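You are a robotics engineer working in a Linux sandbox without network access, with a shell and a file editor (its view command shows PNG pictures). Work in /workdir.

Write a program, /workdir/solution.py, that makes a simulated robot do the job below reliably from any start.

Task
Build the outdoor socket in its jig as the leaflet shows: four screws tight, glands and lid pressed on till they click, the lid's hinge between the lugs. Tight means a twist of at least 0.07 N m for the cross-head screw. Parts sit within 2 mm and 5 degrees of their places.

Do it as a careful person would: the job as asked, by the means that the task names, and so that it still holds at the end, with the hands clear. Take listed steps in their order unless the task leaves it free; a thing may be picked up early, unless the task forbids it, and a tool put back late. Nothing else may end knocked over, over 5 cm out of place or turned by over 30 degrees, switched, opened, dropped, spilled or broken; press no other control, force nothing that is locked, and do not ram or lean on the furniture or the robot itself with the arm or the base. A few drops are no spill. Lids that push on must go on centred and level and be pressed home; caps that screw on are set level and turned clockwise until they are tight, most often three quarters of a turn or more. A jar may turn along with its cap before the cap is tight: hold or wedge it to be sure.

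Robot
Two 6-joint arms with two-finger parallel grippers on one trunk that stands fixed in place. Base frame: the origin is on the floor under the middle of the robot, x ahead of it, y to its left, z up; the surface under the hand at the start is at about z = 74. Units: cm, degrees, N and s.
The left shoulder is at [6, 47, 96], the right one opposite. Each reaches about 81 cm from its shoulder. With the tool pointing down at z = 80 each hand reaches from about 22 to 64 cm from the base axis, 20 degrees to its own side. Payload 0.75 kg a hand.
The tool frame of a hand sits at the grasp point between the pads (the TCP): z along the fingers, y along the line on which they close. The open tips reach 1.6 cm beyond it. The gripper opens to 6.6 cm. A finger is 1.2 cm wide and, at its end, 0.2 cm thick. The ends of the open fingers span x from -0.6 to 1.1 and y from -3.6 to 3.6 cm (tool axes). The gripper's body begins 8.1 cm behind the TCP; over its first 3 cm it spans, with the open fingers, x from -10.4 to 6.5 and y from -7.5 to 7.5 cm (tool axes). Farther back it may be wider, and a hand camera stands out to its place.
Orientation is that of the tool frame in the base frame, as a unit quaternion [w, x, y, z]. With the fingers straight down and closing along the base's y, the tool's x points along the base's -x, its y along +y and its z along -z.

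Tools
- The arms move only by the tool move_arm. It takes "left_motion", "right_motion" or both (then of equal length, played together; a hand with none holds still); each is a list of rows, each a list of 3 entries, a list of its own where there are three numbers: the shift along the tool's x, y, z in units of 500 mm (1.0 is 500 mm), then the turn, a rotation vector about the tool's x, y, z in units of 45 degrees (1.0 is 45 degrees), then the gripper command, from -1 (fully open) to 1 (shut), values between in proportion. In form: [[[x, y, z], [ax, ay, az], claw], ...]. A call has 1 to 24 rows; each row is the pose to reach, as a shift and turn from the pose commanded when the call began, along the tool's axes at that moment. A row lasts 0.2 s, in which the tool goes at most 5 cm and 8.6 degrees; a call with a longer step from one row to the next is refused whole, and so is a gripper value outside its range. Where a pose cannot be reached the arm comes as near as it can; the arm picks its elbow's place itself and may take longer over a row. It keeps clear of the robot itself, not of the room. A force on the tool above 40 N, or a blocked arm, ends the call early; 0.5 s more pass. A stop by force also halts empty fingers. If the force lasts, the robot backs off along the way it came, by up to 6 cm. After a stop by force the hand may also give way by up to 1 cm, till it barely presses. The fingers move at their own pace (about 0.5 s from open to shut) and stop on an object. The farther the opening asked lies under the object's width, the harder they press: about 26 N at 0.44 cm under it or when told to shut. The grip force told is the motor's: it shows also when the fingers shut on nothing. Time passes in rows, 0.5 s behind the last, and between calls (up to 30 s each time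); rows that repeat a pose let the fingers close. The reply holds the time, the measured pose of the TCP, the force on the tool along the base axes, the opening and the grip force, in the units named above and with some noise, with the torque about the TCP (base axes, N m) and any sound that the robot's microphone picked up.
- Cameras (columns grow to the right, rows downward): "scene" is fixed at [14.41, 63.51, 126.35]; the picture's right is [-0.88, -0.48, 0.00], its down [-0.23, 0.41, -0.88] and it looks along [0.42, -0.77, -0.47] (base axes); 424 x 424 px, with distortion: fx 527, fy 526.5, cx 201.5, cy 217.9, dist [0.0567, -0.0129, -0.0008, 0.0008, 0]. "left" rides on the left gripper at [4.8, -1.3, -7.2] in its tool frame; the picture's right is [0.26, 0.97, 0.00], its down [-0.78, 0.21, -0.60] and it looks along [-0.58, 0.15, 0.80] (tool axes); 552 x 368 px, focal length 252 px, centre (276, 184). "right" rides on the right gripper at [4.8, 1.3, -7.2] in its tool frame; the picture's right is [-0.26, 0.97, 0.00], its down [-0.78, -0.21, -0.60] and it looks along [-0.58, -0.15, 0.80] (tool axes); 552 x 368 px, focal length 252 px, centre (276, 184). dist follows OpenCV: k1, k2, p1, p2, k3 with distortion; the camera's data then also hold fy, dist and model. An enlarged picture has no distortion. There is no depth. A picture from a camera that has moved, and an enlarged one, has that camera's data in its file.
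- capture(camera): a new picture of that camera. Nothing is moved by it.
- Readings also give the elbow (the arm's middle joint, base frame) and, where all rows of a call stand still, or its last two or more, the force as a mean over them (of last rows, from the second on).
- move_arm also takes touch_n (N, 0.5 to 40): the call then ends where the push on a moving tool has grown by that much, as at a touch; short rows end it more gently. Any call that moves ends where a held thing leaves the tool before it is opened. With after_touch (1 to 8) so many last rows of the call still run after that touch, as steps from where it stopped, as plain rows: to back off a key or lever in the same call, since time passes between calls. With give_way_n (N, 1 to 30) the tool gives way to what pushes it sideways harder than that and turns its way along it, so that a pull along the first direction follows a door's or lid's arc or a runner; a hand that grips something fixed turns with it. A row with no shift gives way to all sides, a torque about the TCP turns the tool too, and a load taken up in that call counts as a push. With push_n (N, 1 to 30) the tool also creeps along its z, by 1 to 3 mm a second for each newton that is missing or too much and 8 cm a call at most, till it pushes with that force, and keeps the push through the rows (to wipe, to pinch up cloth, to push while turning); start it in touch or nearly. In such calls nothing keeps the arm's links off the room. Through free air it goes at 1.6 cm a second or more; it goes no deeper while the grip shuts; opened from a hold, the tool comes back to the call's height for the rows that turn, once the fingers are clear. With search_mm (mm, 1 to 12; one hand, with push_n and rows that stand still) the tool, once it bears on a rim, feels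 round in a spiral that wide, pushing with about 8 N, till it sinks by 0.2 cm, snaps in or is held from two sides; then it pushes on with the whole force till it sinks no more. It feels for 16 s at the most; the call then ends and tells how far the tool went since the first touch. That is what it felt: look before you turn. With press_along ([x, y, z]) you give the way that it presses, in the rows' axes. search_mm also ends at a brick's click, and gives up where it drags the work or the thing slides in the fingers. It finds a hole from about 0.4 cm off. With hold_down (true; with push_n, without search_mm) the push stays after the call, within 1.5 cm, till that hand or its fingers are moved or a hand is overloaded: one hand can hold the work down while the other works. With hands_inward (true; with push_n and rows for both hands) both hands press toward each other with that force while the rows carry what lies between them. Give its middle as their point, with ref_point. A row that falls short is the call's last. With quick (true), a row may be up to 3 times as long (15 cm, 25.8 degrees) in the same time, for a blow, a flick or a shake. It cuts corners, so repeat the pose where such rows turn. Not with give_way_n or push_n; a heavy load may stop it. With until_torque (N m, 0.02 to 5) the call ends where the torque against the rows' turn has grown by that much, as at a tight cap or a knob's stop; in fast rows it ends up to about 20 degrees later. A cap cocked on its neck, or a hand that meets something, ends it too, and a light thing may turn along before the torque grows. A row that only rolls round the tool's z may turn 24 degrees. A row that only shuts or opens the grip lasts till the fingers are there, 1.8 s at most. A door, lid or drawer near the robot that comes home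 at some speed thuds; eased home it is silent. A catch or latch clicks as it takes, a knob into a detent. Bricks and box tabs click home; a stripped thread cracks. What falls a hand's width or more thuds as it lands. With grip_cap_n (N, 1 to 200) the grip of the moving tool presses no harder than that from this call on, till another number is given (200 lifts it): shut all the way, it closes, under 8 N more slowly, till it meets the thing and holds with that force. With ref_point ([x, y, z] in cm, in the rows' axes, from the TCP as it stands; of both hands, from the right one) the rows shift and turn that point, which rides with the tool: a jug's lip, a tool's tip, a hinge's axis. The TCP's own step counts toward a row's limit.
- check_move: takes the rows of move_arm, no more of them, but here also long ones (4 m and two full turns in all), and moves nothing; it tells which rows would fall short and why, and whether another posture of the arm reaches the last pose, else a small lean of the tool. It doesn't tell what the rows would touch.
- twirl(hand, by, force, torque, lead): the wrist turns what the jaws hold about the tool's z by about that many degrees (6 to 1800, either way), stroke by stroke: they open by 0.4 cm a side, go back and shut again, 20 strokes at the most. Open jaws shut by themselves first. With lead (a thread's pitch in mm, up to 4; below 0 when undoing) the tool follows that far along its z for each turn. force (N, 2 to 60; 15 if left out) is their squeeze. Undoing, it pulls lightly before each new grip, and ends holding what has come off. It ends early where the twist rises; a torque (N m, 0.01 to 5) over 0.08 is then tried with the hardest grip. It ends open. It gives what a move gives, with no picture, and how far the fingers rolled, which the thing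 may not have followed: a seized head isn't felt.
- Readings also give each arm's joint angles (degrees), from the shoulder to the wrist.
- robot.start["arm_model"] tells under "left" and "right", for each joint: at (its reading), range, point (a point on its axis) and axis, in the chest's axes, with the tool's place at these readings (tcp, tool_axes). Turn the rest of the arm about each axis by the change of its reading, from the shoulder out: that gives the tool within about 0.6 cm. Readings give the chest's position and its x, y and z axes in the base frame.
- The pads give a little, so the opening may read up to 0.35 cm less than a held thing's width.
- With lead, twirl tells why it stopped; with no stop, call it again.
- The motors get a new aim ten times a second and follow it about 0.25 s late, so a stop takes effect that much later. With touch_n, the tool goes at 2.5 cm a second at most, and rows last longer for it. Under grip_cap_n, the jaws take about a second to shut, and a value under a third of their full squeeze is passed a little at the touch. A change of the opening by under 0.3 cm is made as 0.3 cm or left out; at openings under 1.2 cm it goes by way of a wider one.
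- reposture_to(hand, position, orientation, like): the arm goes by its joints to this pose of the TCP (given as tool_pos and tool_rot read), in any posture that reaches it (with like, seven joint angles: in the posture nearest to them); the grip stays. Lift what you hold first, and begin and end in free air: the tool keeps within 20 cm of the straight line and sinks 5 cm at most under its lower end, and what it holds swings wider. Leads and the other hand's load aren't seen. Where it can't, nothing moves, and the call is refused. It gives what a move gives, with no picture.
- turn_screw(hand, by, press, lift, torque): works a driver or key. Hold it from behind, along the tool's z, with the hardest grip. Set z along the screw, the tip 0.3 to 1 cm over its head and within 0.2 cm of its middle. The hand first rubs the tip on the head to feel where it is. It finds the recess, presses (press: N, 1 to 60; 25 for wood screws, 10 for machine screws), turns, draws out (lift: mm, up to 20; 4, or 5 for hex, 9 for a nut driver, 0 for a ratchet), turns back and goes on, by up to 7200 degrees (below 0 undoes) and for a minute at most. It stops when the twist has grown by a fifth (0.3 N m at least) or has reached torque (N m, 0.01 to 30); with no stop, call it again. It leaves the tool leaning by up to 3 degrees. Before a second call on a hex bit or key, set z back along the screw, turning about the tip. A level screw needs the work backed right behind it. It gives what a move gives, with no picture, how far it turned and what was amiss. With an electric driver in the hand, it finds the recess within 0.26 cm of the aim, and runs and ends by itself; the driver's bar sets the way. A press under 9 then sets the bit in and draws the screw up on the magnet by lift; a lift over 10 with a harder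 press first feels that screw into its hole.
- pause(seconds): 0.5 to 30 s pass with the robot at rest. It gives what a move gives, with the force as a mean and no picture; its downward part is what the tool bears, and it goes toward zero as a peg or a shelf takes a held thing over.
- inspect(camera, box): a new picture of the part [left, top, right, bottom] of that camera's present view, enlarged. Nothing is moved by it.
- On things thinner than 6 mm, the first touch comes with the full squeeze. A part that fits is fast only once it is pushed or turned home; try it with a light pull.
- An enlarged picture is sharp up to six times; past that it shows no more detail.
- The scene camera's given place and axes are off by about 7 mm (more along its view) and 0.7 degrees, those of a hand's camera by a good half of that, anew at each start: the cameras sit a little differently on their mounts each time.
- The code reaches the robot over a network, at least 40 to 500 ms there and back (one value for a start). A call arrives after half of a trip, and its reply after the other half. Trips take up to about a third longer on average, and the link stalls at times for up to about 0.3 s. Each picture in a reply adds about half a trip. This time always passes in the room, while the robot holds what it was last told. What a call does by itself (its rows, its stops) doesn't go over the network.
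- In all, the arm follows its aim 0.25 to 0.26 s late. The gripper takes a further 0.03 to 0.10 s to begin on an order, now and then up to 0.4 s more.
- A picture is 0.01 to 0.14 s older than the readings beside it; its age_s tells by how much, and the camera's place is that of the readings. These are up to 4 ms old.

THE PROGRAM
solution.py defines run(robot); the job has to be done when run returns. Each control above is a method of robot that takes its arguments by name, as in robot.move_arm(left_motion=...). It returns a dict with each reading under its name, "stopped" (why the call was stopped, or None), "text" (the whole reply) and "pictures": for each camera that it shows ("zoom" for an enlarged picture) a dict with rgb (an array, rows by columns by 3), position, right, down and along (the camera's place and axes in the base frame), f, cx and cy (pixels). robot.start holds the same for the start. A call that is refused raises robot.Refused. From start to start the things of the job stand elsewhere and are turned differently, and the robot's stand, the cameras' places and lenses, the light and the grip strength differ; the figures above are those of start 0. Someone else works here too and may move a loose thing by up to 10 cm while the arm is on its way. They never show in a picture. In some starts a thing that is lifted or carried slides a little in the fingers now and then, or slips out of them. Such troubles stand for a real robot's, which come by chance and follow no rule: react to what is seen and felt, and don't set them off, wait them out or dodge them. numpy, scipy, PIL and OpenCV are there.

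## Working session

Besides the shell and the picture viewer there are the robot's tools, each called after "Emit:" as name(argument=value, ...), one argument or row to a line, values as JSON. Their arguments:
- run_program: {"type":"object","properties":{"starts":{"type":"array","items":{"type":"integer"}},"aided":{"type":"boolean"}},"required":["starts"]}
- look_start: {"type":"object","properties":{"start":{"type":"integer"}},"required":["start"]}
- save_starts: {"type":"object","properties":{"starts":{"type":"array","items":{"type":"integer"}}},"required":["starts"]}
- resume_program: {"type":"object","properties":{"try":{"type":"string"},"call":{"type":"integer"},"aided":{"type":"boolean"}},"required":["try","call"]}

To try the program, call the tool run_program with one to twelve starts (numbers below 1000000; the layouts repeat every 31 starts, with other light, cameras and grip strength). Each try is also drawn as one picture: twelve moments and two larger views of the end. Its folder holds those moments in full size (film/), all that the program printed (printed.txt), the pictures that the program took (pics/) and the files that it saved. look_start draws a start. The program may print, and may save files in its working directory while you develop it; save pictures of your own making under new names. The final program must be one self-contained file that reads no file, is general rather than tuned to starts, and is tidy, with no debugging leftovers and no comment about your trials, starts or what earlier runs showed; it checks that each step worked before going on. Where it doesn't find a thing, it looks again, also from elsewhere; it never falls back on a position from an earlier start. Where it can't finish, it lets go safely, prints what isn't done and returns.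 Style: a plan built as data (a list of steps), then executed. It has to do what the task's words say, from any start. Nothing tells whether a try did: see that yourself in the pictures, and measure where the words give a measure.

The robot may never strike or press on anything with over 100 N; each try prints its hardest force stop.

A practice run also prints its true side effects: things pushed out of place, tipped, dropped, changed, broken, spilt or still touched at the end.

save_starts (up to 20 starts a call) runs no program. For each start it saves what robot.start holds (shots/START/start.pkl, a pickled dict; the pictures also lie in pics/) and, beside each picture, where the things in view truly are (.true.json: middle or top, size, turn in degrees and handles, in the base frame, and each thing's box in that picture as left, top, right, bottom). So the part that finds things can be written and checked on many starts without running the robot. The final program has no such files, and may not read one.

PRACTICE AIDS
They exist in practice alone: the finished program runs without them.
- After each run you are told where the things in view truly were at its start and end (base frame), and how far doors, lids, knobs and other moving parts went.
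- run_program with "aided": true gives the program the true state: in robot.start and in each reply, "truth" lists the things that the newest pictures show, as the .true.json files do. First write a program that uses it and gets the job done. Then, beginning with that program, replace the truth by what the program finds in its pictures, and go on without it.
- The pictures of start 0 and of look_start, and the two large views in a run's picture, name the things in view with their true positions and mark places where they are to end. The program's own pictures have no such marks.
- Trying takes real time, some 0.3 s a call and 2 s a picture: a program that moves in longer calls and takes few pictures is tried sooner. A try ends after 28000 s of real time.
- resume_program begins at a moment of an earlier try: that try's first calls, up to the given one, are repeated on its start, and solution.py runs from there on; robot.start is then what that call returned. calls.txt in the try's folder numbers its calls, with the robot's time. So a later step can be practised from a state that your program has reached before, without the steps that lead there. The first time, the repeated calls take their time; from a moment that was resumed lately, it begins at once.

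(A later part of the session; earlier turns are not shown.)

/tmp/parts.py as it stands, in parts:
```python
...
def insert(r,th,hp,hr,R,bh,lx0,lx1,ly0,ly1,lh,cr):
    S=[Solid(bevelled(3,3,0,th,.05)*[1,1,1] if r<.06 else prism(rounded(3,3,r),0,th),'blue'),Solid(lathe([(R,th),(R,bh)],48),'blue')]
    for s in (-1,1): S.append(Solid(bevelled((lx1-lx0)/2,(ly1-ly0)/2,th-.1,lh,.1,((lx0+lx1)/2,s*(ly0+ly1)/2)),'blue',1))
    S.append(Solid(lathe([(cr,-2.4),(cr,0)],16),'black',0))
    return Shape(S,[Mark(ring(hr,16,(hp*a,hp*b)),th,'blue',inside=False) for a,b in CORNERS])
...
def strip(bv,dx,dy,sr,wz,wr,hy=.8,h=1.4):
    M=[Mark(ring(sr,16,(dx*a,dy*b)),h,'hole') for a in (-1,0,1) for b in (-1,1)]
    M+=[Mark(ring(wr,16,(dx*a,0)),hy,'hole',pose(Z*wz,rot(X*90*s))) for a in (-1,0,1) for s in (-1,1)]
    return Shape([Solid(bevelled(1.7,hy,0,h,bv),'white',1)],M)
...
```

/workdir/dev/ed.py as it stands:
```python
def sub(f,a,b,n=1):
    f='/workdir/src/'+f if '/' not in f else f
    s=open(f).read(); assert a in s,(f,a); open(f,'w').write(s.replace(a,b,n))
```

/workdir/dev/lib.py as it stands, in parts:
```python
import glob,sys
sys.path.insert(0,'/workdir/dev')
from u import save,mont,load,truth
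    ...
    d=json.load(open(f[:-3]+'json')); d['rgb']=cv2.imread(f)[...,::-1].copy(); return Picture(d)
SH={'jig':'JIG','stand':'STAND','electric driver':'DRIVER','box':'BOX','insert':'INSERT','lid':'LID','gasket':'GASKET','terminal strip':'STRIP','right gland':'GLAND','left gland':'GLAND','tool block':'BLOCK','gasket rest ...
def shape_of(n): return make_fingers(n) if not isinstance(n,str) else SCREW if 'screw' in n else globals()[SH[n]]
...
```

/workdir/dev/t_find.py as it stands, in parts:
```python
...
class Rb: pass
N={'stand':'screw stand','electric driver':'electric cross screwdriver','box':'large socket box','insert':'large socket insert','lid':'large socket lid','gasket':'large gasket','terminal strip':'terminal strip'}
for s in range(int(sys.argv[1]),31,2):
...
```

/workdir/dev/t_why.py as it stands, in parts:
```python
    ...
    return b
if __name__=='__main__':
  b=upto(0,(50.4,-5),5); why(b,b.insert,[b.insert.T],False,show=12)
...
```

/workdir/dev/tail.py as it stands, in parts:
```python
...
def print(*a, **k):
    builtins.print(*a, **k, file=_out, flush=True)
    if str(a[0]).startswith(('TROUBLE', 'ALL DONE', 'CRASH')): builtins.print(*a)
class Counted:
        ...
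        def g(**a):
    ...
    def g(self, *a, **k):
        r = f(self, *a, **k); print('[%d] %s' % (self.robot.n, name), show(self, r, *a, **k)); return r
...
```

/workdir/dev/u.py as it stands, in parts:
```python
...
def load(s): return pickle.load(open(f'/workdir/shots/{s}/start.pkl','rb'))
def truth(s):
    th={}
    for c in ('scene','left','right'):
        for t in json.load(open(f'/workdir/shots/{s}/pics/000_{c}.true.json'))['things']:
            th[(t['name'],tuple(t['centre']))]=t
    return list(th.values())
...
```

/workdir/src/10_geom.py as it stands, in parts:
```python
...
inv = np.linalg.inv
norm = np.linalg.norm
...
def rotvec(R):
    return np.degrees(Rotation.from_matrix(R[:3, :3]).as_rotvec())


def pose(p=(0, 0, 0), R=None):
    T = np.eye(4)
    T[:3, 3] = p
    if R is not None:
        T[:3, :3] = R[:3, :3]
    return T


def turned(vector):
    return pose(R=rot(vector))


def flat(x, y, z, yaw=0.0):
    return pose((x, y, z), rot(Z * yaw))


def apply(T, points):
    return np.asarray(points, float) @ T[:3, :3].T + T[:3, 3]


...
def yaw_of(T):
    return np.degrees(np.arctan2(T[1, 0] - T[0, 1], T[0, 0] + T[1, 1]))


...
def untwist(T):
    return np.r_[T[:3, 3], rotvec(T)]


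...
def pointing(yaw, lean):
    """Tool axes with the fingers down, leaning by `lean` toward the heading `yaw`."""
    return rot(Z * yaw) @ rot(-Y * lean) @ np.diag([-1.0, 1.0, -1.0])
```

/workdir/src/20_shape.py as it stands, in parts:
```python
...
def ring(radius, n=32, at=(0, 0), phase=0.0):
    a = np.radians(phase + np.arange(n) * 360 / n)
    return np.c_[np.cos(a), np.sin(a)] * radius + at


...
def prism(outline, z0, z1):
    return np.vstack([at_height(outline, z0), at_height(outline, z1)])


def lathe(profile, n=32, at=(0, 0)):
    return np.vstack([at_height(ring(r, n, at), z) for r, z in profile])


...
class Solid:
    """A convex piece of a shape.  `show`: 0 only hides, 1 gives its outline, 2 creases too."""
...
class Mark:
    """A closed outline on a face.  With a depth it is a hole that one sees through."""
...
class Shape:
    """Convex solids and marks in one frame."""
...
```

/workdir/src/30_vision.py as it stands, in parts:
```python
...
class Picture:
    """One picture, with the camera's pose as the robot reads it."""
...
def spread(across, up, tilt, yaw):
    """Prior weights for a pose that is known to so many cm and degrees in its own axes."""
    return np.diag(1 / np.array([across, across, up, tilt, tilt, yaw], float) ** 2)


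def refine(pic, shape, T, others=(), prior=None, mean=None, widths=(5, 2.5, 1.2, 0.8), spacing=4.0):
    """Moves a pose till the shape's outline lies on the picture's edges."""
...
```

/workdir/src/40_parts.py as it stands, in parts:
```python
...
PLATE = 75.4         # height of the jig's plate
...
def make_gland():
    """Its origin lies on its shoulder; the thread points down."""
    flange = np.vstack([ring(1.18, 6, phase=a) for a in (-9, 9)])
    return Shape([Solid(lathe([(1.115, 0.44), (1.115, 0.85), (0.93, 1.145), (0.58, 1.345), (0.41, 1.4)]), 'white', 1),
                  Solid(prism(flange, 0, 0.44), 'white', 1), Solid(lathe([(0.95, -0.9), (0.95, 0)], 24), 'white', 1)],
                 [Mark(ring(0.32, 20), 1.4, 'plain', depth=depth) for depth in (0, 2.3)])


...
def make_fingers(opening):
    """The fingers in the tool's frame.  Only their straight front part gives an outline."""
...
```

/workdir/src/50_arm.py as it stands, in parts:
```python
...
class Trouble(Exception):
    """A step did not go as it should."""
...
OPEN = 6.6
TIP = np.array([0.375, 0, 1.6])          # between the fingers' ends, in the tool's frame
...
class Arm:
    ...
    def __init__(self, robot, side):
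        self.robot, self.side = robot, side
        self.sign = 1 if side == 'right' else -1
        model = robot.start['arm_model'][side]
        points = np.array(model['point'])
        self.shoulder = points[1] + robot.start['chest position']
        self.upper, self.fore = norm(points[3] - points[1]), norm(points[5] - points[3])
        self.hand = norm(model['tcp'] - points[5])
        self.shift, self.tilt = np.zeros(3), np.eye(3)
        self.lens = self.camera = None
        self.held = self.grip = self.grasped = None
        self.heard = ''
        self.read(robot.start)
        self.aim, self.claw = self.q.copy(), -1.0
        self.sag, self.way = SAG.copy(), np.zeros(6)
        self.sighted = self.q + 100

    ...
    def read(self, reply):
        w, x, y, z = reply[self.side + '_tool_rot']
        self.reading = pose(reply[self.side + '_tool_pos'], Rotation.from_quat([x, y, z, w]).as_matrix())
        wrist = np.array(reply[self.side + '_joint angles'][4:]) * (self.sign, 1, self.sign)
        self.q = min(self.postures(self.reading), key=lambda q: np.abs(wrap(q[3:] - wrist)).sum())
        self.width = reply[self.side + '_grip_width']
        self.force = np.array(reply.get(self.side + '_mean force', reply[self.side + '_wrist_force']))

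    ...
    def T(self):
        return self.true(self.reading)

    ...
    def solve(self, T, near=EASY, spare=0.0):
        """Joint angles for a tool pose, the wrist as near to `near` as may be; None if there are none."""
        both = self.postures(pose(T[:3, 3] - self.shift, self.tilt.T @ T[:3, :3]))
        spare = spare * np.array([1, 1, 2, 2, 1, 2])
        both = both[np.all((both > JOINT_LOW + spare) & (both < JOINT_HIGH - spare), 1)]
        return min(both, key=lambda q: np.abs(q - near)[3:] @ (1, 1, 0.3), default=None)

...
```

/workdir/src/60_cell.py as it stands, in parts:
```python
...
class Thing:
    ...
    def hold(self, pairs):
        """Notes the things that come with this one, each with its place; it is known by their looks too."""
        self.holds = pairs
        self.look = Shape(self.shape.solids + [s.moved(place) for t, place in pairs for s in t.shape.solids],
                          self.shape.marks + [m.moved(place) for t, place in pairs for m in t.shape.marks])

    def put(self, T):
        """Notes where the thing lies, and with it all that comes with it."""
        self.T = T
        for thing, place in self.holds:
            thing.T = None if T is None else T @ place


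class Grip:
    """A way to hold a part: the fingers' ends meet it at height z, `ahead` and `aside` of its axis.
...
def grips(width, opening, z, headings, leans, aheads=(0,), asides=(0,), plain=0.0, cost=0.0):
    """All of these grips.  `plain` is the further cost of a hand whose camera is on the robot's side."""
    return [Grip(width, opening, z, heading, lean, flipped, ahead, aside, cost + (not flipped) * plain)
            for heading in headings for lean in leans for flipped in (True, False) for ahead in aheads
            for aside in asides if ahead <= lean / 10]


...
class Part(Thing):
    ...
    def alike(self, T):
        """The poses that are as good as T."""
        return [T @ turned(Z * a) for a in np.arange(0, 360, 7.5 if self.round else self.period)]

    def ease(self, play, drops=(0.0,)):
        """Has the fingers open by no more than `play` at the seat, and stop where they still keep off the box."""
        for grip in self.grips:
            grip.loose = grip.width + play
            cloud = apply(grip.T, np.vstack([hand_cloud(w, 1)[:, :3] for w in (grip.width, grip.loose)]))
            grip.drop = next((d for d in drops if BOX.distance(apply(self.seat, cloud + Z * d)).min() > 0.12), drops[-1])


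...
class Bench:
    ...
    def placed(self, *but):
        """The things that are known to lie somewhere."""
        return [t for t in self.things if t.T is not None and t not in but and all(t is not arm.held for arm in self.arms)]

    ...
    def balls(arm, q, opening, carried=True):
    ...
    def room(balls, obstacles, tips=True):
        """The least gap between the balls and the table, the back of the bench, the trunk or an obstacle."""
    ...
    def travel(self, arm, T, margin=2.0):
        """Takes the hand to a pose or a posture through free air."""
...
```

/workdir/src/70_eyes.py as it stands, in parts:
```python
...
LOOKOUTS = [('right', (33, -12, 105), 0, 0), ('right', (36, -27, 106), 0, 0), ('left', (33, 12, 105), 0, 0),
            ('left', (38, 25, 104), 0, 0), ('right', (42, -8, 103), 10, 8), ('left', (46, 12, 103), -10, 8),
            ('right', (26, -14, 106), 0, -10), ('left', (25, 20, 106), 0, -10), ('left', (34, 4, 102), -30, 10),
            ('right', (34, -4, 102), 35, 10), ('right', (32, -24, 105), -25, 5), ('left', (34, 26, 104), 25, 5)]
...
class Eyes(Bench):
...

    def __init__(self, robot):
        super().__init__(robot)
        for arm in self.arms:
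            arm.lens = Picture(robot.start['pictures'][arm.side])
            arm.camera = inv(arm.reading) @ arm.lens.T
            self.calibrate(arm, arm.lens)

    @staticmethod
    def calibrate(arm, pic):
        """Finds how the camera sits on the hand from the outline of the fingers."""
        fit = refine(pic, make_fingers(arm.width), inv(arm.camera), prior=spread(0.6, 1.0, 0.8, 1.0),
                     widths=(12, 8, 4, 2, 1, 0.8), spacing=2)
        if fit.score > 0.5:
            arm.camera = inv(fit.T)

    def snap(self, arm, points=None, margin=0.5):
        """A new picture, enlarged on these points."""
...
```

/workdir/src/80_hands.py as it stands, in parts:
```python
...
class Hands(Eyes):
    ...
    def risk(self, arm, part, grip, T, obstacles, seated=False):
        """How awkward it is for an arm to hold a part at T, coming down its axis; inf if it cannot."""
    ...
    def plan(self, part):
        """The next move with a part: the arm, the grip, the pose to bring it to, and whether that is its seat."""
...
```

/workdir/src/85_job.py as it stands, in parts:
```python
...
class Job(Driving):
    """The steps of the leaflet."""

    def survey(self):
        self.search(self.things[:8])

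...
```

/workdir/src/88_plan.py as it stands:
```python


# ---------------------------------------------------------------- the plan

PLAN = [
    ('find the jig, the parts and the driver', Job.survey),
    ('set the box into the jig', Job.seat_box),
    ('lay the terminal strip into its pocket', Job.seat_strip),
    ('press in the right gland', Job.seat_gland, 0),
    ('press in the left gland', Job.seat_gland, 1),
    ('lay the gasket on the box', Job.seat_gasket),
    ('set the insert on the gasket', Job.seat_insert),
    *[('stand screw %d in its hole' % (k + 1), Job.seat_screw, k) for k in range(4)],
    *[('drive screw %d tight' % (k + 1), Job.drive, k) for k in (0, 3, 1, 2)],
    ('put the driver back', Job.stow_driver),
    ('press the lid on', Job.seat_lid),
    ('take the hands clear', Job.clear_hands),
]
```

View /tmp/a.png

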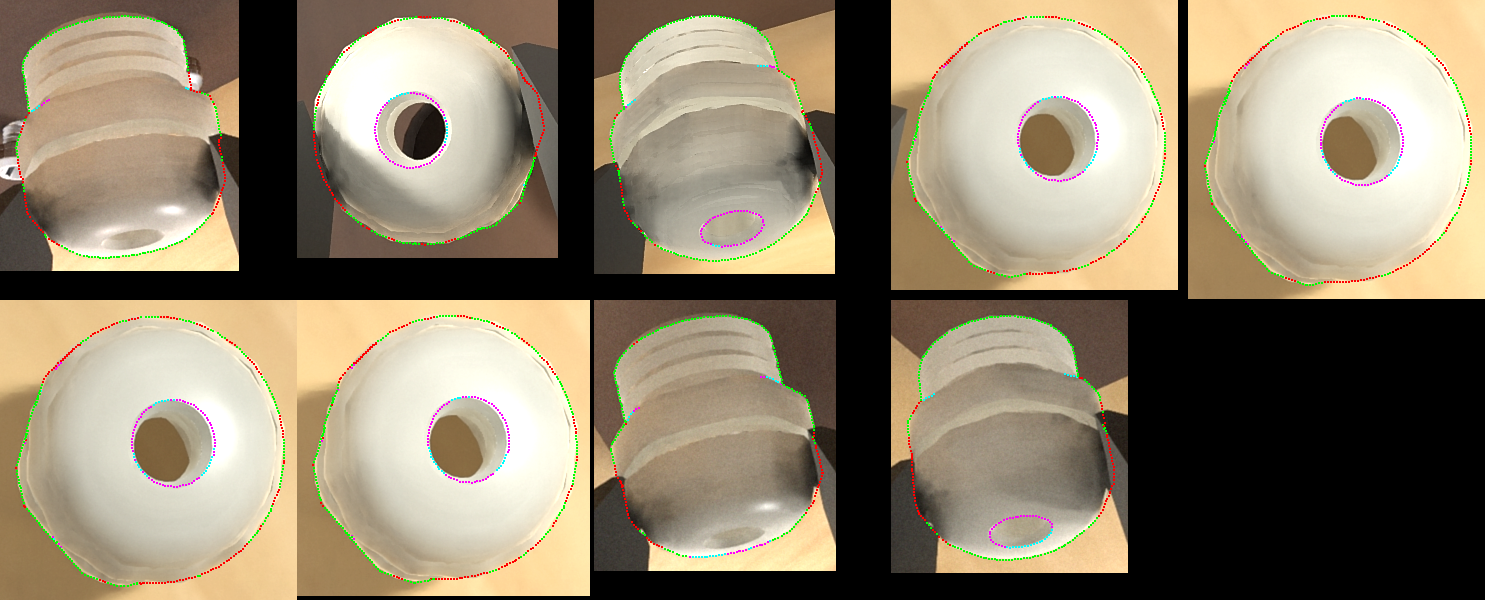

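```bash
cd /workdir; export OMP_NUM_THREADS=1 OPENBLAS_NUM_THREADS=1; python3 - <<'E'
import sys; sys.path.insert(0,'dev')
from ed import sub
sub('40_parts.py','''    flange = np.vstack([ring(1.18, 6, phase=a) for a in (-9, 9)])
    return Shape([Solid(lathe([(1.115, 0.44), (1.115, 0.85), (0.93, 1.145), (0.58, 1.345), (0.41, 1.4)]), 'white', 1),
                  Solid(prism(flange, 0, 0.44), 'white', 1), Solid(lathe([(0.95, -0.9), (0.95, 0)], 24), 'white', 1)],
                 [Mark(ring(0.32, 20), 1.4, 'plain', depth=depth) for depth in (0, 2.3)])''',
'''    flange = np.vstack([ring(1.185, 6, phase=a) for a in (-9, 9)])
    return Shape([Solid(lathe([(1.15, 0.37), (1.15, 0.87), (0.99, 1.145), (0.745, 1.345), (0.41, 1.39)]), 'white', 1),
                  Solid(prism(flange, 0, 0.37), 'white', 1), Solid(lathe([(0.96, -0.88), (0.96, 0)], 24), 'white', 1)],
                 [Mark(ring(0.36, 20), 1.39, 'plain'), Mark(ring(0.295, 20), 1.33, 'plain', depth=2.2)])''')
sub('70_eyes.py','''    def __init__(self, robot):
        super().__init__(robot)
        for arm in self.arms:
            arm.lens = Picture(robot.start['pictures'][arm.side])
            arm.camera = inv(arm.reading) @ arm.lens.T
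            self.calibrate(arm, arm.lens)

    @staticmethod
    def calibrate(arm, pic):
        """Finds how the camera sits on the hand from the outline of the fingers."""
        fit = refine(pic, make_fingers(arm.width), inv(arm.camera), prior=spread(0.6, 1.0, 0.8, 1.0),
                     widths=(12, 8, 4, 2, 1, 0.8), spacing=2)
        if fit.score > 0.5:
            arm.camera = inv(fit.T)
''','''    def calibrate(self, arm):
        """Finds how the camera sits on the hand from the fingers' outline, against the brightest that was behind it."""
        data = dict(self.robot.start['pictures'][arm.side])
        for k, (_, position, heading, lean) in enumerate(look for look in LOOKOUTS if look[0] == arm.side):
            self.travel(arm, pose(position, pointing(heading, lean)))
            data['rgb'] = np.maximum(data['rgb'], self.snap(arm).rgb)
            fit = refine(Picture(data), make_fingers(OPEN), inv(arm.camera), prior=spread(0.6, 1.0, 0.6, 0.6),
                         widths=(14, 10, 7, 4, 2, 1, 0.8), spacing=2)
            print('  calib', arm.side, fit.score, untwist(inv(arm.camera) @ inv(fit.T)))  # DEV
            if fit.score > 0.95 - 0.04 * k and norm(rotvec(fit.T @ arm.camera)) < 2:
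                arm.camera = inv(fit.T)
                return
        raise Trouble('the %s fingers do not show clearly' % arm.side)
''')
sub('50_arm.py','''        self.lens = self.camera = None
        self.held = self.grip = self.grasped = None
        self.heard = ''
        self.read(robot.start)
''','''        self.held = self.grip = self.grasped = None
        self.heard = ''
        self.read(robot.start)
        self.lens = Picture(robot.start['pictures'][side])
        self.camera = inv(self.reading) @ self.lens.T
''')
sub('85_job.py','''    def survey(self):
''','''    def calibrate_cameras(self):
        for arm in self.arms:
            self.calibrate(arm)

    def survey(self):
''')
sub('88_plan.py','''    ('find the jig''','''    ('see how the cameras sit', Job.calibrate_cameras),
    ('find the jig''')
E
cat > dev/t_plan.py <<'E'
import sys; sys.path.insert(0,'/workdir/dev')
from lib import *
class Rb: pass
N={'stand':'screw stand','electric driver':'electric cross screwdriver','box':'large socket box','insert':'large socket insert','lid':'large socket lid','gasket':'large gasket','terminal strip':'terminal strip'}
J={s:(50.4,-5) for s in range(31)}; J.update({3:(55.4,-10),8:(55.4,-10),9:(50.4,-15),15:(50.4,-15),30:(50.4,-15),11:(50.4,-10),25:(55.4,-5),28:(55.4,-5)})
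def world(s):
    rb=Rb(); rb.start=load(s); b=Job(rb); tr={t['name']:t for t in truth(s)}
    b.jig.T=flat(*J[s],PLATE); b.jig.fixed=True
    for t in b.things[1:8]:
        x=tr[N[t.name]]; t.put(flat(*x['centre'][:2],t.height,x['yaw']+90))
    return b
def order(b): return (b.box,b.strip,*b.glands,b.gasket,b.insert,*b.screws,b.lid)
def seat(b,p):
    p.T=b.jig.T@p.seat
    for th in b.things: th.hold([h for h in th.holds if th is not p and h[0] is not p])
def upto(s,n):
    b=world(s)
    for p in order(b)[:n]: seat(b,p)
    return b
if __name__=='__main__':
  only=os.environ.get('ONLY','')
  for s in map(int,sys.argv[1:]):
    b=world(s)
    for p in order(b):
        out='%2d %-6s'%(s,p.name[:6] if 'screw' not in p.name else 'scr'+p.name[-1])
        for k in range(4) if any(o in p.name for o in only.split(',')) else ():
            t0=time.time()
            try: arm,g,goal,last=b.plan(p)
            except Trouble as e: out+=' FAIL '+str(e)+' at %s'%p.T[:2,3].round(0); break
            z=(goal@g.T)[:3,2]
            out+=' | %s L%d%s z%.2f d%.1f ->(%.0f %.0f) z%s r%.1f %.0fs'%(arm.side[0],g.lean,'F' if g.flipped else 'n',apply(g.T,TIP)[2],g.drop,*goal[:2,3],z.round(1),b.risk(arm,p,g,goal,b.placed(p),last),time.time()-t0)
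            p.T=goal
            for th in b.things: th.hold([h for h in th.holds if th is not p and h[0] is not p])
            if last: break
        seat(b,p)
        if len(out)>10: print(out,flush=True)
E
(python3 dev/t_plan.py $(seq 0 15) > /tmp/p0.txt 2>&1 &); time python3 dev/t_plan.py $(seq 16 30) > /tmp/p1.txt 2>&1; sleep 20; cat /tmp/p0.txt /tmp/p1.txt | grep FAIL | cut -c1-150
```

```text
 0 scr1   FAIL there is no way to bring the screw 1 to its place at [ 42. -22.]
 2 insert FAIL no grip will do for the insert at [62.  7.]
 2 scr1   FAIL there is no way to bring the screw 1 to its place at [ 44. -24.]
 3 insert FAIL no grip will do for the insert at [65. -5.]
 3 scr1   FAIL no grip will do for the screw 1 at [ 48. -26.]
 4 scr1   FAIL there is no way to bring the screw 1 to its place at [ 46. -24.]
 5 scr1   FAIL there is no way to bring the screw 1 to its place at [ 42. -23.]
 7 insert FAIL no grip will do for the insert at [59. -6.]
 8 left g FAIL no grip will do for the left gland at [ 42. -23.]
 8 scr1   FAIL no grip will do for the screw 1 at [ 37. -23.]
 9 lid    FAIL no grip will do for the lid at [59. -5.]
10 termin FAIL no grip will do for the terminal strip at [61.  2.]
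10 scr1   FAIL there is no way to bring the screw 1 to its place at [ 47. -19.]
12 scr1   FAIL there is no way to bring the screw 1 to its place at [ 46. -18.]
13 scr1   FAIL there is no way to bring the screw 1 to its place at [ 43. -18.]
16 insert FAIL no grip will do for the insert at [ 60. -10.]
17 scr1   FAIL there is no way to bring the screw 1 to its place at [ 38. -21.]
18 scr1   FAIL there is no way to bring the screw 1 to its place at [ 42. -24.]
19 scr1   FAIL there is no way to bring the screw 1 to its place at [ 43. -17.]
19 lid    FAIL no grip will do for the lid at [62.  6.]
22 scr1   FAIL there is no way to bring the screw 1 to its place at [ 44. -22.]
23 insert FAIL no grip will do for the insert at [63.  0.]
23 scr1   FAIL there is no way to bring the screw 1 to its place at [ 42. -20.]
24 scr1   FAIL there is no way to bring the screw 1 to its place at [ 44. -23.]
25 scr1   FAIL there is no way to bring the screw 1 to its place at [ 46. -16.]
25 lid    FAIL no grip will do for the lid at [63.  8.]
26 scr1   FAIL there is no way to bring the screw 1 to its place at [ 35. -23.]
27 termin FAIL no grip will do for the terminal strip at [ 63. -11.]
27 scr1   FAIL there is no way to bring the screw 1 to its place at [ 40. -18.]
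28 scr1   FAIL there is no way to bring the screw 1 to its place at [ 51. -19.]
29 termin FAIL no grip will do for the terminal strip at [61. -4.]
29 scr1   FAIL there is no way to bring the screw 1 to its place at [ 37. -20.]
30 termin FAIL no grip will do for the terminal strip at [62.  1.]
real	4m1.004s
user	3m59.449s
sys	0m0.100s
```

```bash
cd /workdir; export OMP_NUM_THREADS=1 OPENBLAS_NUM_THREADS=1; grep -h "^ 0\|^18\|^28\|^15" /tmp/p0.txt /tmp/p1.txt | cut -c1-200; cat > /tmp/w.py <<'E'
import sys; sys.path.insert(0,'/workdir/dev')
from t_plan import *
b=upto(18,6); p=b.screws[0]; why(b,p,p.alike(b.jig.T@p.seat),True,show=14)
print(); why(b,p,p.alike(p.T),False,arms=[b.left],show=5)
E
python3 /tmp/w.py
```

```text
 0 box    | r L22F z3.90 d0.0 ->(50 -5) z[ 0.4  0.  -0.9] r1.0 0s
 0 termin | l L0n z1.00 d0.3 ->(29 6) z[ 0.  0. -1.] r0.4 1s | r L15F z1.00 d1.1 ->(50 -5) z[ 0.3  0.  -1. ] r4.3 0s
 0 right  | r L37F z0.84 d0.0 ->(50 -8) z[ 0.3  0.8 -0.5] r2.1 3s
 0 left g | r L30F z0.60 d0.0 ->(29 -3) z[ 0.   0.5 -0.9] r0.3 3s | l L30F z0.60 d0.0 ->(50 -2) z[ 0.  -0.9 -0.5] r1.6 3s
 0 gasket | l L0F z-0.15 d0.3 ->(35 0) z[ 0.  0. -1.] r0.4 1s | r L15F z-0.15 d0.4 ->(50 -5) z[ 0.3  0.  -1. ] r1.1 1s
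 0 insert | r L29F z0.75 d0.0 ->(29 -3) z[-0.   0.5 -0.9] r0.4 1s | r L15F z0.75 d0.0 ->(50 -5) z[ 0.2  0.1 -1. ] r0.8 1s
 0 scr1   FAIL there is no way to bring the screw 1 to its place at [ 42. -22.]
 0 scr2   | r L22n z-0.40 d0.4 ->(53 -7) z[ 0.   0.4 -0.9] r1.4 0s
 0 scr3   | r L29n z-0.40 d0.4 ->(48 -3) z[ 0.5 -0.  -0.9] r1.2 1s
 0 scr4   | r L8n z-0.40 d0.4 ->(48 -7) z[ 0.1  0.1 -1. ] r1.0 1s
 0 lid    | l L8F z0.35 d0.0 ->(29 3) z[-0.   0.1 -1. ] r0.3 1s | r L22F z0.35 d0.0 ->(50 -5) z[ 0.4 -0.  -0.9] r0.8 1s
15 box    | r L0F z3.90 d0.0 ->(50 -15) z[ 0.  0. -1.] r0.6 1s
15 termin | l L36n z1.00 d2.7 ->(35 0) z[ 0.6 -0.  -0.8] r0.4 0s | r L8n z1.00 d1.0 ->(50 -15) z[ 0.1  0.  -1. ] r3.4 0s
15 right  | r L51n z0.84 d0.0 ->(50 -18) z[ 0.5  0.6 -0.5] r3.2 3s
15 left g | r L30F z0.60 d0.0 ->(29 -3) z[-0.   0.5 -0.9] r0.3 2s | l L30F z0.72 d0.0 ->(50 -12) z[ 0.3 -0.9 -0.4] r3.2 2s
15 gasket | l L0F z-0.15 d0.3 ->(38 0) z[ 0.  0. -1.] r0.4 1s | r L0F z-0.15 d0.3 ->(50 -15) z[ 0.  0. -1.] r0.9 1s
15 insert | l L15F z0.75 d0.0 ->(32 0) z[-0.3 -0.  -1. ] r0.4 1s | r L0F z0.75 d0.0 ->(50 -15) z[ 0.  0. -1.] r0.6 1s
15 scr1   | r L8n z-0.40 d0.4 ->(53 -13) z[ 0.   0.1 -1. ] r2.1 1s
15 scr2   | r L15n z-0.40 d0.4 ->(53 -17) z[ 0.   0.3 -1. ] r1.5 1s
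15 scr3   | r L8n z-0.40 d0.4 ->(48 -13) z[ 0.1 -0.1 -1. ] r1.0 1s
15 scr4   | r L22n z-0.40 d0.4 ->(48 -17) z[ 0.3  0.3 -0.9] r1.0 1s
15 lid    | l L8F z0.35 d0.0 ->(35 0) z[-0.  -0.1 -1. ] r0.3 1s | r L0F z0.35 d0.0 ->(50 -15) z[ 0.  0. -1.] r0.8 1s
18 box    | r L22F z3.90 d0.0 ->(50 -5) z[ 0.4  0.  -0.9] r1.0 0s
18 termin | r L15F z1.00 d1.1 ->(50 -5) z[ 0.3  0.  -1. ] r4.3 1s
18 right  | r L37F z0.84 d0.0 ->(50 -8) z[ 0.3  0.8 -0.5] r2.1 3s
18 left g | r L30n z0.60 d0.0 ->(32 0) z[ 0.5 -0.  -0.9] r0.3 2s | l L30F z0.60 d0.0 ->(50 -2) z[ 0.  -0.9 -0.5] r1.6 3s
18 gasket | l L0F z-0.15 d0.3 ->(35 0) z[ 0.  0. -1.] r0.4 1s | r L15F z-0.15 d0.4 ->(50 -5) z[ 0.3  0.  -1. ] r1.1 1s
18 insert | r L15F z0.75 d0.0 ->(50 -5) z[ 0.2  0.1 -1. ] r0.8 1s
18 scr1   FAIL there is no way to bring the screw 1 to its place at [ 42. -24.]
18 scr2   | r L22n z-0.40 d0.4 ->(53 -7) z[ 0.   0.4 -0.9] r1.4 1s
18 scr3   | r L29n z-0.40 d0.4 ->(48 -3) z[ 0.5  0.  -0.9] r1.2 1s
18 scr4   | r L8n z-0.40 d0.4 ->(48 -7) z[ 0.1  0.1 -1. ] r1.0 1s
18 lid    | l L0F z0.35 d0.0 ->(29 3) z[ 0.  0. -1.] r0.3 1s | r L22F z0.35 d0.0 ->(50 -5) z[ 0.4  0.  -0.9] r0.8 1s
28 box    | l L0F z3.90 d0.0 ->(35 -0) z[ 0.  0. -1.] r0.4 1s | r L29n z3.90 d0.0 ->(55 -5) z[ 0.5  0.  -0.9] r1.7 0s
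28 termin | l L0n z1.00 d0.3 ->(35 0) z[ 0.  0. -1.] r0.4 0s | r L29n z1.00 d1.5 ->(55 -5) z[ 0.5 -0.  -0.9] r6.9 0s
28 right  | r L44n z0.72 d0.0 ->(55 -8) z[ 0.   0.7 -0.7] r3.2 2s
28 left g | r L30F z0.60 d0.0 ->(35 -0) z[ 0.   0.5 -0.9] r0.3 2s | l L30F z0.72 d0.0 ->(55 -2) z[ 0.2 -0.9 -0.5] r2.2 2s
28 gasket | l L0F z-0.15 d0.3 ->(29 9) z[ 0.  0. -1.] r0.4 1s | r L29F z-0.15 d0.5 ->(55 -5) z[ 0.5  0.  -0.9] r1.4 1s
28 insert | l L44F z0.75 d0.0 ->(29 -6) z[-0.4 -0.6 -0.7] r0.4 1s | r L29F z0.75 d0.0 ->(55 -5) z[ 0.5  0.1 -0.9] r0.7 1s
28 scr1   FAIL there is no way to bring the screw 1 to its place at [ 51. -19.]
28 scr2   | r L36n z-0.40 d0.4 ->(58 -7) z[ 0.2  0.6 -0.8] r1.6 0s
28 scr3   | r L29n z-0.40 d0.4 ->(53 -3) z[ 0.5  0.1 -0.9] r1.7 0s
28 scr4   | r L22n z-0.40 d0.4 ->(53 -7) z[ 0.3  0.3 -0.9] r1.0 1s
28 lid    | l L22F z0.35 d0.0 ->(35 -6) z[ 0.3 -0.2 -0.9] r0.4 1s | r L29F z0.35 d0.0 ->(55 -5) z[ 0.5  0.1 -0.9] r1.0 1s
0.35 l 36 n [-0.   -0.59 -0.81] [ 1. -0.  0.] insert [-39. -12.  18. -31.  64.  60.] None
0.35 l 44 n [-0.   -0.69 -0.72] [ 1. -0.  0.] insert [-37. -17.  31. -43.  55.  72.] 2
0.26 l 36 n [ 0.08 -0.58 -0.81] [0.99 0.13 0.  ] insert [-40. -18.  29. -29.  55.  55.] 2
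0.26 l 44 n [ 0.09 -0.69 -0.72] [0.99 0.13 0.  ] insert [-38. -21.  40. -43.  46.  68.] 2
0.17 l 29 n [ 0.13 -0.47 -0.87] [0.97 0.26 0.  ] insert [-42. -15.  20. -18.  61.  38.] 3
0.17 l 36 n [ 0.15 -0.57 -0.81] [0.97 0.26 0.  ] insert [-41. -21.  36. -26.  48.  47.] 2
0.17 l 44 n [ 0.18 -0.67 -0.72] [0.97 0.26 0.  ] insert [-40. -25.  46. -41.  38.  62.] 3
0.1 l 29 n [ 0.19 -0.45 -0.87] [0.92 0.38 0.  ] insert [-43. -18.  26. -14.  56.  29.] 3
0.1 l 36 n [ 0.22 -0.54 -0.81] [0.92 0.38 0.  ] insert [-42. -23.  40. -22.  42.  37.] 3
0.1 l 44 n [ 0.27 -0.64 -0.72] [0.92 0.38 0.  ] insert [-41. -27.  51. -37.  30.  53.] 3
0.09 l 29 n [ 0.24 -0.42 -0.87] [0.87 0.5  0.  ] insert [-45. -19.  30.  -9.  52.  19.] 3
0.09 l 36 n [ 0.29 -0.51 -0.81] [0.87 0.5  0.  ] insert [-44. -25.  43. -15.  38.  25.] 3
0.09 l 44 n [ 0.35 -0.6  -0.72] [0.87 0.5  0.  ] insert [-43. -28.  54. -29.  24.  39.] 3
0.09 l 29 n [ 0.3  -0.38 -0.87] [0.79 0.61 0.  ] insert [-46. -20.  31.  -4.  50.   9.] 3
```

```bash
cd /workdir; export OMP_NUM_THREADS=1 OPENBLAS_NUM_THREADS=1; cat > /tmp/w.py <<'E'
import sys; sys.path.insert(0,'/workdir/dev')
from t_plan import *
for s in (18,28,8):
  for z in (-0.4,-0.28):
    b=upto(s,6); p=b.screws[0]; p.grips=grips(0.9, 2.0, z, (0,), (8,15,22,29,36,44,52),(0,0.15)); p.ease(0.35,(0.4,)); print(s,z); why(b,p,p.alike(b.jig.T@p.seat),True,arms=[b.right],show=6)
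E
python3 /tmp/w.py; grep -h "plan" runs/04[01]*/printed.txt runs/039*/printed.txt | cut -c1-200
```

```text
18 -0.4
0.16 r 22 n [ 0.05  0.37 -0.93] [-0.99  0.13  0.  ] insert [ 39. -19.  27.  16.  67. -48.] 3
0.16 r 22 n [ 0.    0.37 -0.93] [-1.  0.  0.] insert [ 38. -15.  20.  18.  73. -55.] 3
0.15 r 22 F [ 0.05  0.37 -0.93] [ 0.99 -0.13  0.  ] insert [ 38. -21.  31.  17.  65. 131.] 3
0.15 r 22 F [ 0.    0.37 -0.93] [1. 0. 0.] insert [ 38. -17.  24.  18.  70. 123.] 3
0.12 r 15 F [ 0.07  0.25 -0.97] [ 0.97 -0.26  0.  ] insert [ 41. -15.  18.   9.  75. 144.] None
0.1 r 22 F [ 0.37  0.   -0.93] [ 0. -1.  0.] insert [  49.  -19.   27.  -18.   68. -126.] 3
18 -0.28
0.24 r 22 n [ 0.05  0.37 -0.93] [-0.99  0.13  0.  ] insert [ 39. -19.  26.  16.  67. -48.] 3
0.21 r 15 F [ 0.07  0.25 -0.97] [ 0.97 -0.26  0.  ] insert [ 41. -15.  18.   9.  75. 144.] None
0.21 r 22 F [ 0.05  0.37 -0.93] [ 0.99 -0.13  0.  ] insert [ 38. -21.  30.  17.  65. 131.] 3
0.21 r 29 n [ 0.06  0.48 -0.87] [-0.99  0.13  0.  ] insert [ 37. -24.  39.  24.  57. -55.] 3
0.18 r 22 n [ 0.1   0.36 -0.93] [-0.97  0.26  0.  ] insert [ 40. -21.  31.  14.  63. -40.] 3
0.18 r 29 F [ 0.    0.48 -0.87] [1. 0. 0.] insert [ 36. -22.  35.  27.  62. 116.] 3
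28 -0.4
0.08 r 29 F [ 0.42  0.24 -0.87] [ 0.5  -0.87  0.  ] insert [  43.  -22.   35.   -8.   49. -164.] 3
0.07 r 29 n [ 0.45  0.19 -0.87] [-0.38  0.92  0.  ] insert [ 44. -18.  27. -12.  54.  26.] 3
0.07 r 36 F [ 0.51  0.29 -0.81] [ 0.5  -0.87  0.  ] insert [  43.  -26.   47.  -13.   35. -158.] 3
0.06 r 29 F [ 0.48  0.06 -0.87] [ 0.13 -0.99  0.  ] insert [  46.  -15.   22.  -20.   62. -135.] 3
0.05 r 29 F [ 0.47  0.13 -0.87] [ 0.26 -0.97  0.  ] insert [  45.  -18.   28.  -17.   56. -143.] 3
0.05 r 29 F [ 0.45  0.19 -0.87] [ 0.38 -0.92  0.  ] insert [  44.  -20.   32.  -13.   52. -153.] 3
28 -0.28
0.13 r 36 n [ 0.58  0.08 -0.81] [-0.13  0.99  0.  ] insert [ 47. -19.  32. -29.  52.  53.] 2
0.13 r 36 n [ 0.08  0.58 -0.81] [-0.99  0.13  0.  ] insert [ 33. -13.  20.  31.  62. -59.] 3
0.12 r 29 F [ 0.48  0.06 -0.87] [ 0.13 -0.99  0.  ] insert [  46.  -15.   21.  -20.   62. -135.] 3
0.12 r 29 F [ 0.47  0.13 -0.87] [ 0.26 -0.97  0.  ] insert [  45.  -19.   28.  -17.   56. -143.] 3
0.12 r 29 n [ 0.47  0.13 -0.87] [-0.26  0.97  0.  ] insert [ 45. -16.  23. -16.  58.  35.] 3
0.12 r 29 n [ 0.47  0.13 -0.87] [-0.26  0.97  0.  ] insert [ 45. -16.  22. -16.  59.  35.] 3
8 -0.4
0.15 r 22 F [ 0.05  0.37 -0.93] [ 0.99 -0.13  0.  ] insert [ 32. -15.  20.  18.  72. 125.] 3
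0.1 r 22 F [ 0.37  0.   -0.93] [ 0. -1.  0.] insert [  42.  -19.   28.  -16.   66. -133.] 3
0.1 r 22 F [ 0.37  0.05 -0.93] [ 0.13 -0.99  0.  ] insert [  41.  -22.   33.  -14.   61. -141.] 3
0.1 r 22 n [ 0.37  0.05 -0.93] [-0.13  0.99  0.  ] insert [ 41. -20.  29. -13.  63.  38.] 3
0.1 r 22 n [ 0.1   0.36 -0.93] [-0.97  0.26  0.  ] insert [ 33. -17.  23.  16.  68. -46.] 3
0.09 r 22 n [ 0.37  0.   -0.93] [0. 1. 0.] insert [ 42. -17.  23. -16.  68.  46.] 3
8 -0.28
0.21 r 22 F [ 0.05  0.37 -0.93] [ 0.99 -0.13  0.  ] insert [ 32. -15.  20.  18.  72. 126.] 3
0.21 r 29 n [ 0.06  0.48 -0.87] [-0.99  0.13  0.  ] insert [ 30. -20.  30.  25.  63. -60.] 3
0.18 r 22 n [ 0.1   0.36 -0.93] [-0.97  0.26  0.  ] insert [ 33. -17.  22.  16.  69. -46.] 3
0.18 r 29 F [ 0.    0.48 -0.87] [1. 0. 0.] insert [ 29. -16.  24.  27.  70. 112.] 3
0.18 r 29 n [ 0.    0.48 -0.87] [-1.  0.  0.] insert [ 30. -15.  20.  26.  71. -66.] 3
0.14 r 22 n [ 0.36  0.1  -0.93] [-0.26  0.97  0.  ] insert [ 40. -22.  32. -11.  60.  29.] 3
[391] plan ('screw 1', 'right', 22, array([ 0. , -0. , -0.4]), 'n', array([52.91, -2.37]), 82, array([ 0.05,  0.37, -0.93]), True)
    arm, grip, goal, last = self.plan(part)
  File "solution.py", line 1371, in plan
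[391] plan ('screw 1', 'right', 22, array([ 0. , -0. , -0.4]), 'n', array([52.91, -2.37]), 82, array([ 0.05,  0.37, -0.93]), True)
[438] plan ('screw 2', 'right', 15, array([-0. ,  0. , -0.4]), 'n', array([52.91, -6.95]), 68, array([ 0.1 ,  0.24, -0.97]), True)
[481] plan ('screw 3', 'right', 15, array([-0. ,  0. , -0.4]), 'n', array([48.33, -2.37]), -8, array([ 0.26, -0.03, -0.97]), True)
[523] plan ('screw 4', 'right', 8, array([ 0. ,  0. , -0.4]), 'n', array([48.33, -6.95]), 45, array([ 0.1 ,  0.1 , -0.99]), True)
[391] plan ('screw 1', 'right', 22, array([ 0. , -0. , -0.4]), 'n', array([52.91, -2.37]), 82, array([ 0.05,  0.37, -0.93]), True)
```

```bash
cd /workdir; export OMP_NUM_THREADS=1 OPENBLAS_NUM_THREADS=1; cat > /tmp/w.py <<'E'
import sys; sys.path.insert(0,'/workdir/dev')
from t_plan import *
for s,n in ((2,5),(3,5),(7,5),(16,5),(23,5),(9,10),(19,10),(25,10),(10,1),(27,1),(29,1),(30,1)):
    b=upto(s,n); p=order(b)[n]; print(s,p.name,p.T[:2,3],round(yaw_of(p.T)),'jig',J[s],'driver',b.driver.T[:2,3],len(p.grips)); why(b,p,p.alike(p.T),False,show=2)
E
python3 /tmp/w.py
```

```text
2 insert [62.4  6.9] 54 jig (50.4, -5) driver [ 61.3 -18. ] 240
3 insert [65.  -4.6] -12 jig (55.4, -10) driver [ 64.8 -31.2] 240
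-1.09 r 52 F [ 0.7   0.37 -0.62] [ 0.47 -0.88  0.  ] jig [  38.  -17.   45.  -39.   13. -136.] 6
-1.12 r 44 F [ 0.61  0.33 -0.72] [ 0.47 -0.88  0.  ] jig [  38.  -15.   36.  -16.   26. -159.] 3
7 insert [58.7 -6.4] 148 jig (50.4, -5) driver [ 59.7 -25.3] 240
-0.73 r 36 F [ 0.57 -0.12 -0.81] [-0.21 -0.98  0.  ] jig [  47.  -12.   26.  -35.   60. -107.] 3
-1.47 r 44 n [ 0.68 -0.14 -0.72] [0.21 0.98 0.  ] gasket [ 49. -14.  33. -47.  56.  83.] 3
16 insert [ 59.6 -10. ] 125 jig (50.4, -5) driver [ 58.7 -22.6] 240
-2.96 r 29 n [ 0.04  0.48 -0.87] [-1.    0.09  0.  ] electric driver [ 27. -13.  25.  27.  65. -67.] 3
-4.97 r 52 F [ 0.07  0.79 -0.62] [ 1.   -0.09  0.  ] electric driver [ 21. -17.  45.  62.  54.  80.] 4
23 insert [63.2  0.2] 4 jig (50.4, -5) driver [ 58.7 -20. ] 240
-0.18 l 52 F [ 0.64 -0.46 -0.62] [-0.59 -0.81  0.  ] jig [-40. -14.  40.  15.  13. 163.] 4
-0.18 l 52 F [ 0.71 -0.35 -0.62] [-0.44 -0.9   0.  ] jig [-43. -13.  37.  42.  20. 129.] 4
9 lid [59.2 -4.6] 144 jig (50.4, -15) driver [ 57.5 -32.9] 276
19 lid [61.8  6.3] 63 jig (50.4, -5) driver [ 60.  -21.7] 276
25 lid [63.4  8.3] -112 jig (55.4, -5) driver [ 62.5 -26. ] 276
10 terminal strip [61.4  1.9] 12 jig (50.4, -5) driver [ 61.1 -21.1] 116
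27 terminal strip [ 62.8 -10.8] 126 jig (50.4, -5) driver [ 58.8 -20.9] 116
-1.3 r 29 n [ 0.39  0.28 -0.87] [-0.59  0.81  0.  ] tool block [ 32. -16.  38.   3.  40.  -6.] 3
-1.3 r 29 n [ 0.39  0.28 -0.87] [-0.59  0.81  0.  ] tool block [ 32. -16.  38.   3.  40.  -6.] 3
29 terminal strip [60.9 -3.9] 87 jig (50.4, -5) driver [ 59.7 -25.7] 116
30 terminal strip [61.5  0.8] -103 jig (50.4, -15) driver [ 60.6 -30.7] 116
```

```bash
cd /workdir; export OMP_NUM_THREADS=1 OPENBLAS_NUM_THREADS=1; cat > /tmp/w.py <<'E'
import sys; sys.path.insert(0,'/workdir/dev')
from t_plan import *
b=upto(9,10); a=b.right; print(a.upper,a.fore,a.hand,a.shoulder,b.left.shoulder)
print(sorted({int(round(yaw_of(g.T@turned(Y*180))))%180 for g in b.lid.grips if g.lean==44}),sorted({int(round(yaw_of(g.T@turned(Y*180))))%180 for g in b.insert.grips if g.lean==44}))
for s,n,z in ((2,5,77.65),(3,5,77.65),(7,5,77.65),(16,5,77.65),(23,5,77.65),(9,10,74.35),(19,10,74.35),(25,10,74.35),(10,1,74.8),(27,1,74.8),(29,1,74.8),(30,1,74.8)):
    b=upto(s,n); p=order(b)[n]; print(s,p.name,p.T[:2,3],round(yaw_of(p.T)))
    for arm in b.arms:
      for lean in (22,29,36,44,52,60,68):
        row=''
        for h in range(-90,91,5):
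            best=-9
            for f in (0,1):
                g=Grip(1,1,z-p.T[2,3],h,lean,f,0,0,0); T=pose(p.T[:3,3])@g.T; q=arm.solve(T,spare=2)
                if q is not None and arm.solve(pose(Z*3)@T,spare=2) is not None: best=max(best,b.room(b.balls(arm,q,3 if n==1 else 6.2,False),b.placed(p),False),-8)
            row+=' ' if best==-9 else 'x' if best<0 else '+' if best<.3 else 'O'
        if 'O' in row or '+' in row: print('   ',arm.side[0],lean,'|'+row+'|')
E
python3 /tmp/w.py
```

```text
30.585261156315145 30.003719769388596 19.973887954026377 [  5.98 -47.    96.  ] [ 5.98 47.   96.  ]
[0, 10, 20, 30, 150, 160, 170] [0, 10, 20, 30, 40, 140, 150, 160, 170]
2 insert [62.4  6.9] 54
    l 29 |       OOOOOOOOO                     |
    l 36 |    OOOOOOOOOOOOOOO                  |
    l 44 |   OOOOOOOOOOOOOOOOO                 |
    l 52 |   OOOOOOOOOOOOOOO+x                 |
    l 60 |   OOOOOOOOOOOOOOO+x                 |
    l 68 |    OOOOOOOOOOOOOO+                  |
3 insert [65.  -4.6] -12
7 insert [58.7 -6.4] 148
    r 22 |                   O++++++++xxxxx    |
    r 29 |                 O+x+xx++xxxxxxxxxx  |
16 insert [ 59.6 -10. ] 125
    r 22 |                OOOOOOOO+++x++++xxx  |
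    r 29 |               OOOOOO+xxxxxxxxxxxxxx |
    r 36 |              xxxxxx+xxxxxxxxxxxxxxxx|
23 insert [63.2  0.2] 4
    l 52 |       OOOOxxx                       |
    l 60 |       OOOOxxxx                      |
    l 68 |       OOOO+xx                       |
9 lid [59.2 -4.6] 144
    r 29 |                     xxx+x+xxxx      |
19 lid [61.8  6.3] 63
    l 29 |         O  OO                       |
    l 36 |     OOOOOOOOOOOO                    |
    l 44 |    OOOOOOOOOOOOOO                   |
    l 52 |    OOOOOOOOOOOOx+x                  |
25 lid [63.4  8.3] -112
    l 29 |          O                          |
    l 36 |      OOOOOOOOOOO                    |
    l 44 |     OOOOOOOOOOOOOx                  |
    l 52 |     OOOOOOOOOOOOOO                  |
10 terminal strip [61.4  1.9] 12
27 terminal strip [ 62.8 -10.8] 126
29 terminal strip [60.9 -3.9] 87
30 terminal strip [61.5  0.8] -103
    l 44 |        xOOOO                        |
    l 52 |       xx+OOOOx                      |
    r 52 |                         Oxxx        |
```

```bash
cd /workdir; export OMP_NUM_THREADS=1 OPENBLAS_NUM_THREADS=1; cat > /tmp/w.py <<'E'
import sys; sys.path.insert(0,'/workdir/dev')
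from t_plan import *
b=upto(9,10); print(b.robot.start['arm_model']['right']['range'])
for s,n,z in ((3,5,77.65),(9,10,74.35),(10,1,74.9),(27,1,74.9),(29,1,74.9)):
    b=upto(s,n); p=order(b)[n]; print(s,p.name,p.T[:2,3],round(yaw_of(p.T)),'jig',J[s],{t.name:t.T[:2,3].round(0).tolist() for t in b.things[2:8]})
    for arm in b.arms:
      for lean in (15,22,29,36,44,52,60,68):
        row=''; top=(-9,)
        for h in range(-90,91,5):
            best=(-9,' ')
            for f in (0,1):
                g=Grip(1,1,z-p.T[2,3],h,lean,f,0,0,0); T=pose(p.T[:3,3])@g.T; q=arm.solve(T,spare=0)
                if q is not None:
                    B=b.balls(arm,q,3 if n==1 else 6.2,False)
                    gaps=[(b.room(B,[],False),'_')]+[(b.room(B,[t],False)+1e-4,t.name[0] if t.name!='tool block' else 'k') for t in b.placed(p)]
                    best=max(best,min(gaps))
            row+='O' if best[0]>.1 else best[1]; top=max(top,best)
        if row.strip(): print('   ',arm.side[0],lean,'|'+row+'|',round(float(top[0]),2))
E
python3 /tmp/w.py
```

```text
[[-175.0, 175.0], [-104.0, 70.0], [0.0, 0.0], [2.0, 178.0], [-175.0, 175.0], [-105.0, 126.0], [-175.0, 175.0]]
3 insert [65.  -4.6] -12 jig (55.4, -10) {'electric driver': [65.0, -31.0], 'box': [55.0, -10.0], 'insert': [65.0, -5.0], 'lid': [58.0, 13.0], 'gasket': [55.0, -10.0], 'terminal strip': [55.0, -10.0]}
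    r 44 |                     bjbbgbjjg       | -0.82
    r 52 |                    jbjbbgrgrrjj     | -0.58
    r 60 |                    lljglttrbbjj     | -0.8
    r 68 |                    llllttttbbj      | -1.44
9 lid [59.2 -4.6] 144 jig (50.4, -15) {'electric driver': [58.0, -33.0], 'box': [50.0, -15.0], 'insert': [50.0, -15.0], 'lid': [59.0, -5.0], 'gasket': [50.0, -15.0], 'terminal strip': [50.0, -15.0]}
    l 60 |        ___                          | -1.01
    r 29 |                    jjjjOjjjjjii     | 0.26
    r 36 |                  jgjjjjjjjjjsssbj   | -0.35
    r 44 |                  bbbgjjjjlljjbjjjj  | -0.4
    r 52 |                 llbibjjjjssssiijjj  | -0.74
    r 60 |                  _ljjjjjiissiiijjj  | -1.01
    r 68 |                  ___jjjjsgggggsjj   | -2.45
10 terminal strip [61.4  1.9] 12 jig (50.4, -5) {'electric driver': [61.0, -21.0], 'box': [50.0, -5.0], 'insert': [52.0, 8.0], 'lid': [60.0, 26.0], 'gasket': [44.0, 33.0], 'terminal strip': [61.0, 2.0]}
    l 36 |        ii ii                        | -0.79
    l 44 |     iiiiiiiiibj                     | -0.28
    l 52 |     i________ibb                    | -0.68
    l 60 |     iiiiiiiiiiii                    | -0.82
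    l 68 |     ___iiii____                     | -1.9
    r 52 |                        bbbbb        | -1.54
    r 60 |                        bjjjjj       | -2.14
    r 68 |                         bbjj        | -2.97
27 terminal strip [ 62.8 -10.8] 126 jig (50.4, -5) {'electric driver': [59.0, -21.0], 'box': [50.0, -5.0], 'insert': [39.0, -3.0], 'lid': [47.0, 18.0], 'gasket': [60.0, 31.0], 'terminal strip': [63.0, -11.0]}
    r 22 |                     kkk  eee        | -0.74
    r 29 |                 bjkkkkkkkeeeeeee    | -0.27
    r 36 |                jjjkkkkkkkeeeeeeee   | -0.78
    r 44 |                jjkkkkkkkkeeeeeeee   | -1.59
    r 52 |               bbjjkkkkkkkkkekeeekk  | -1.33
    r 60 |                jjjjjkkkkkkkkeeeee   | -1.72
    r 68 |                 jjj__kkkkkkkkkkk    | -1.9
29 terminal strip [60.9 -3.9] 87 jig (50.4, -5) {'electric driver': [60.0, -26.0], 'box': [50.0, -5.0], 'insert': [36.0, 4.0], 'lid': [62.0, 17.0], 'gasket': [54.0, 32.0], 'terminal strip': [61.0, -4.0]}
    r 29 |                        j  j         | 0.0
    r 36 |                    bjbbbjjjjjjj     | -0.58
    r 44 |                   jjjjbjjjjjbjjj    | -0.4
    r 52 |                   bjjjbbjjjjjjjjj   | 0.02
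    r 60 |                   bbbjjjjjjjjjjje   | -1.17
    r 68 |                   bjbbbjjjjj____    | -1.9
```

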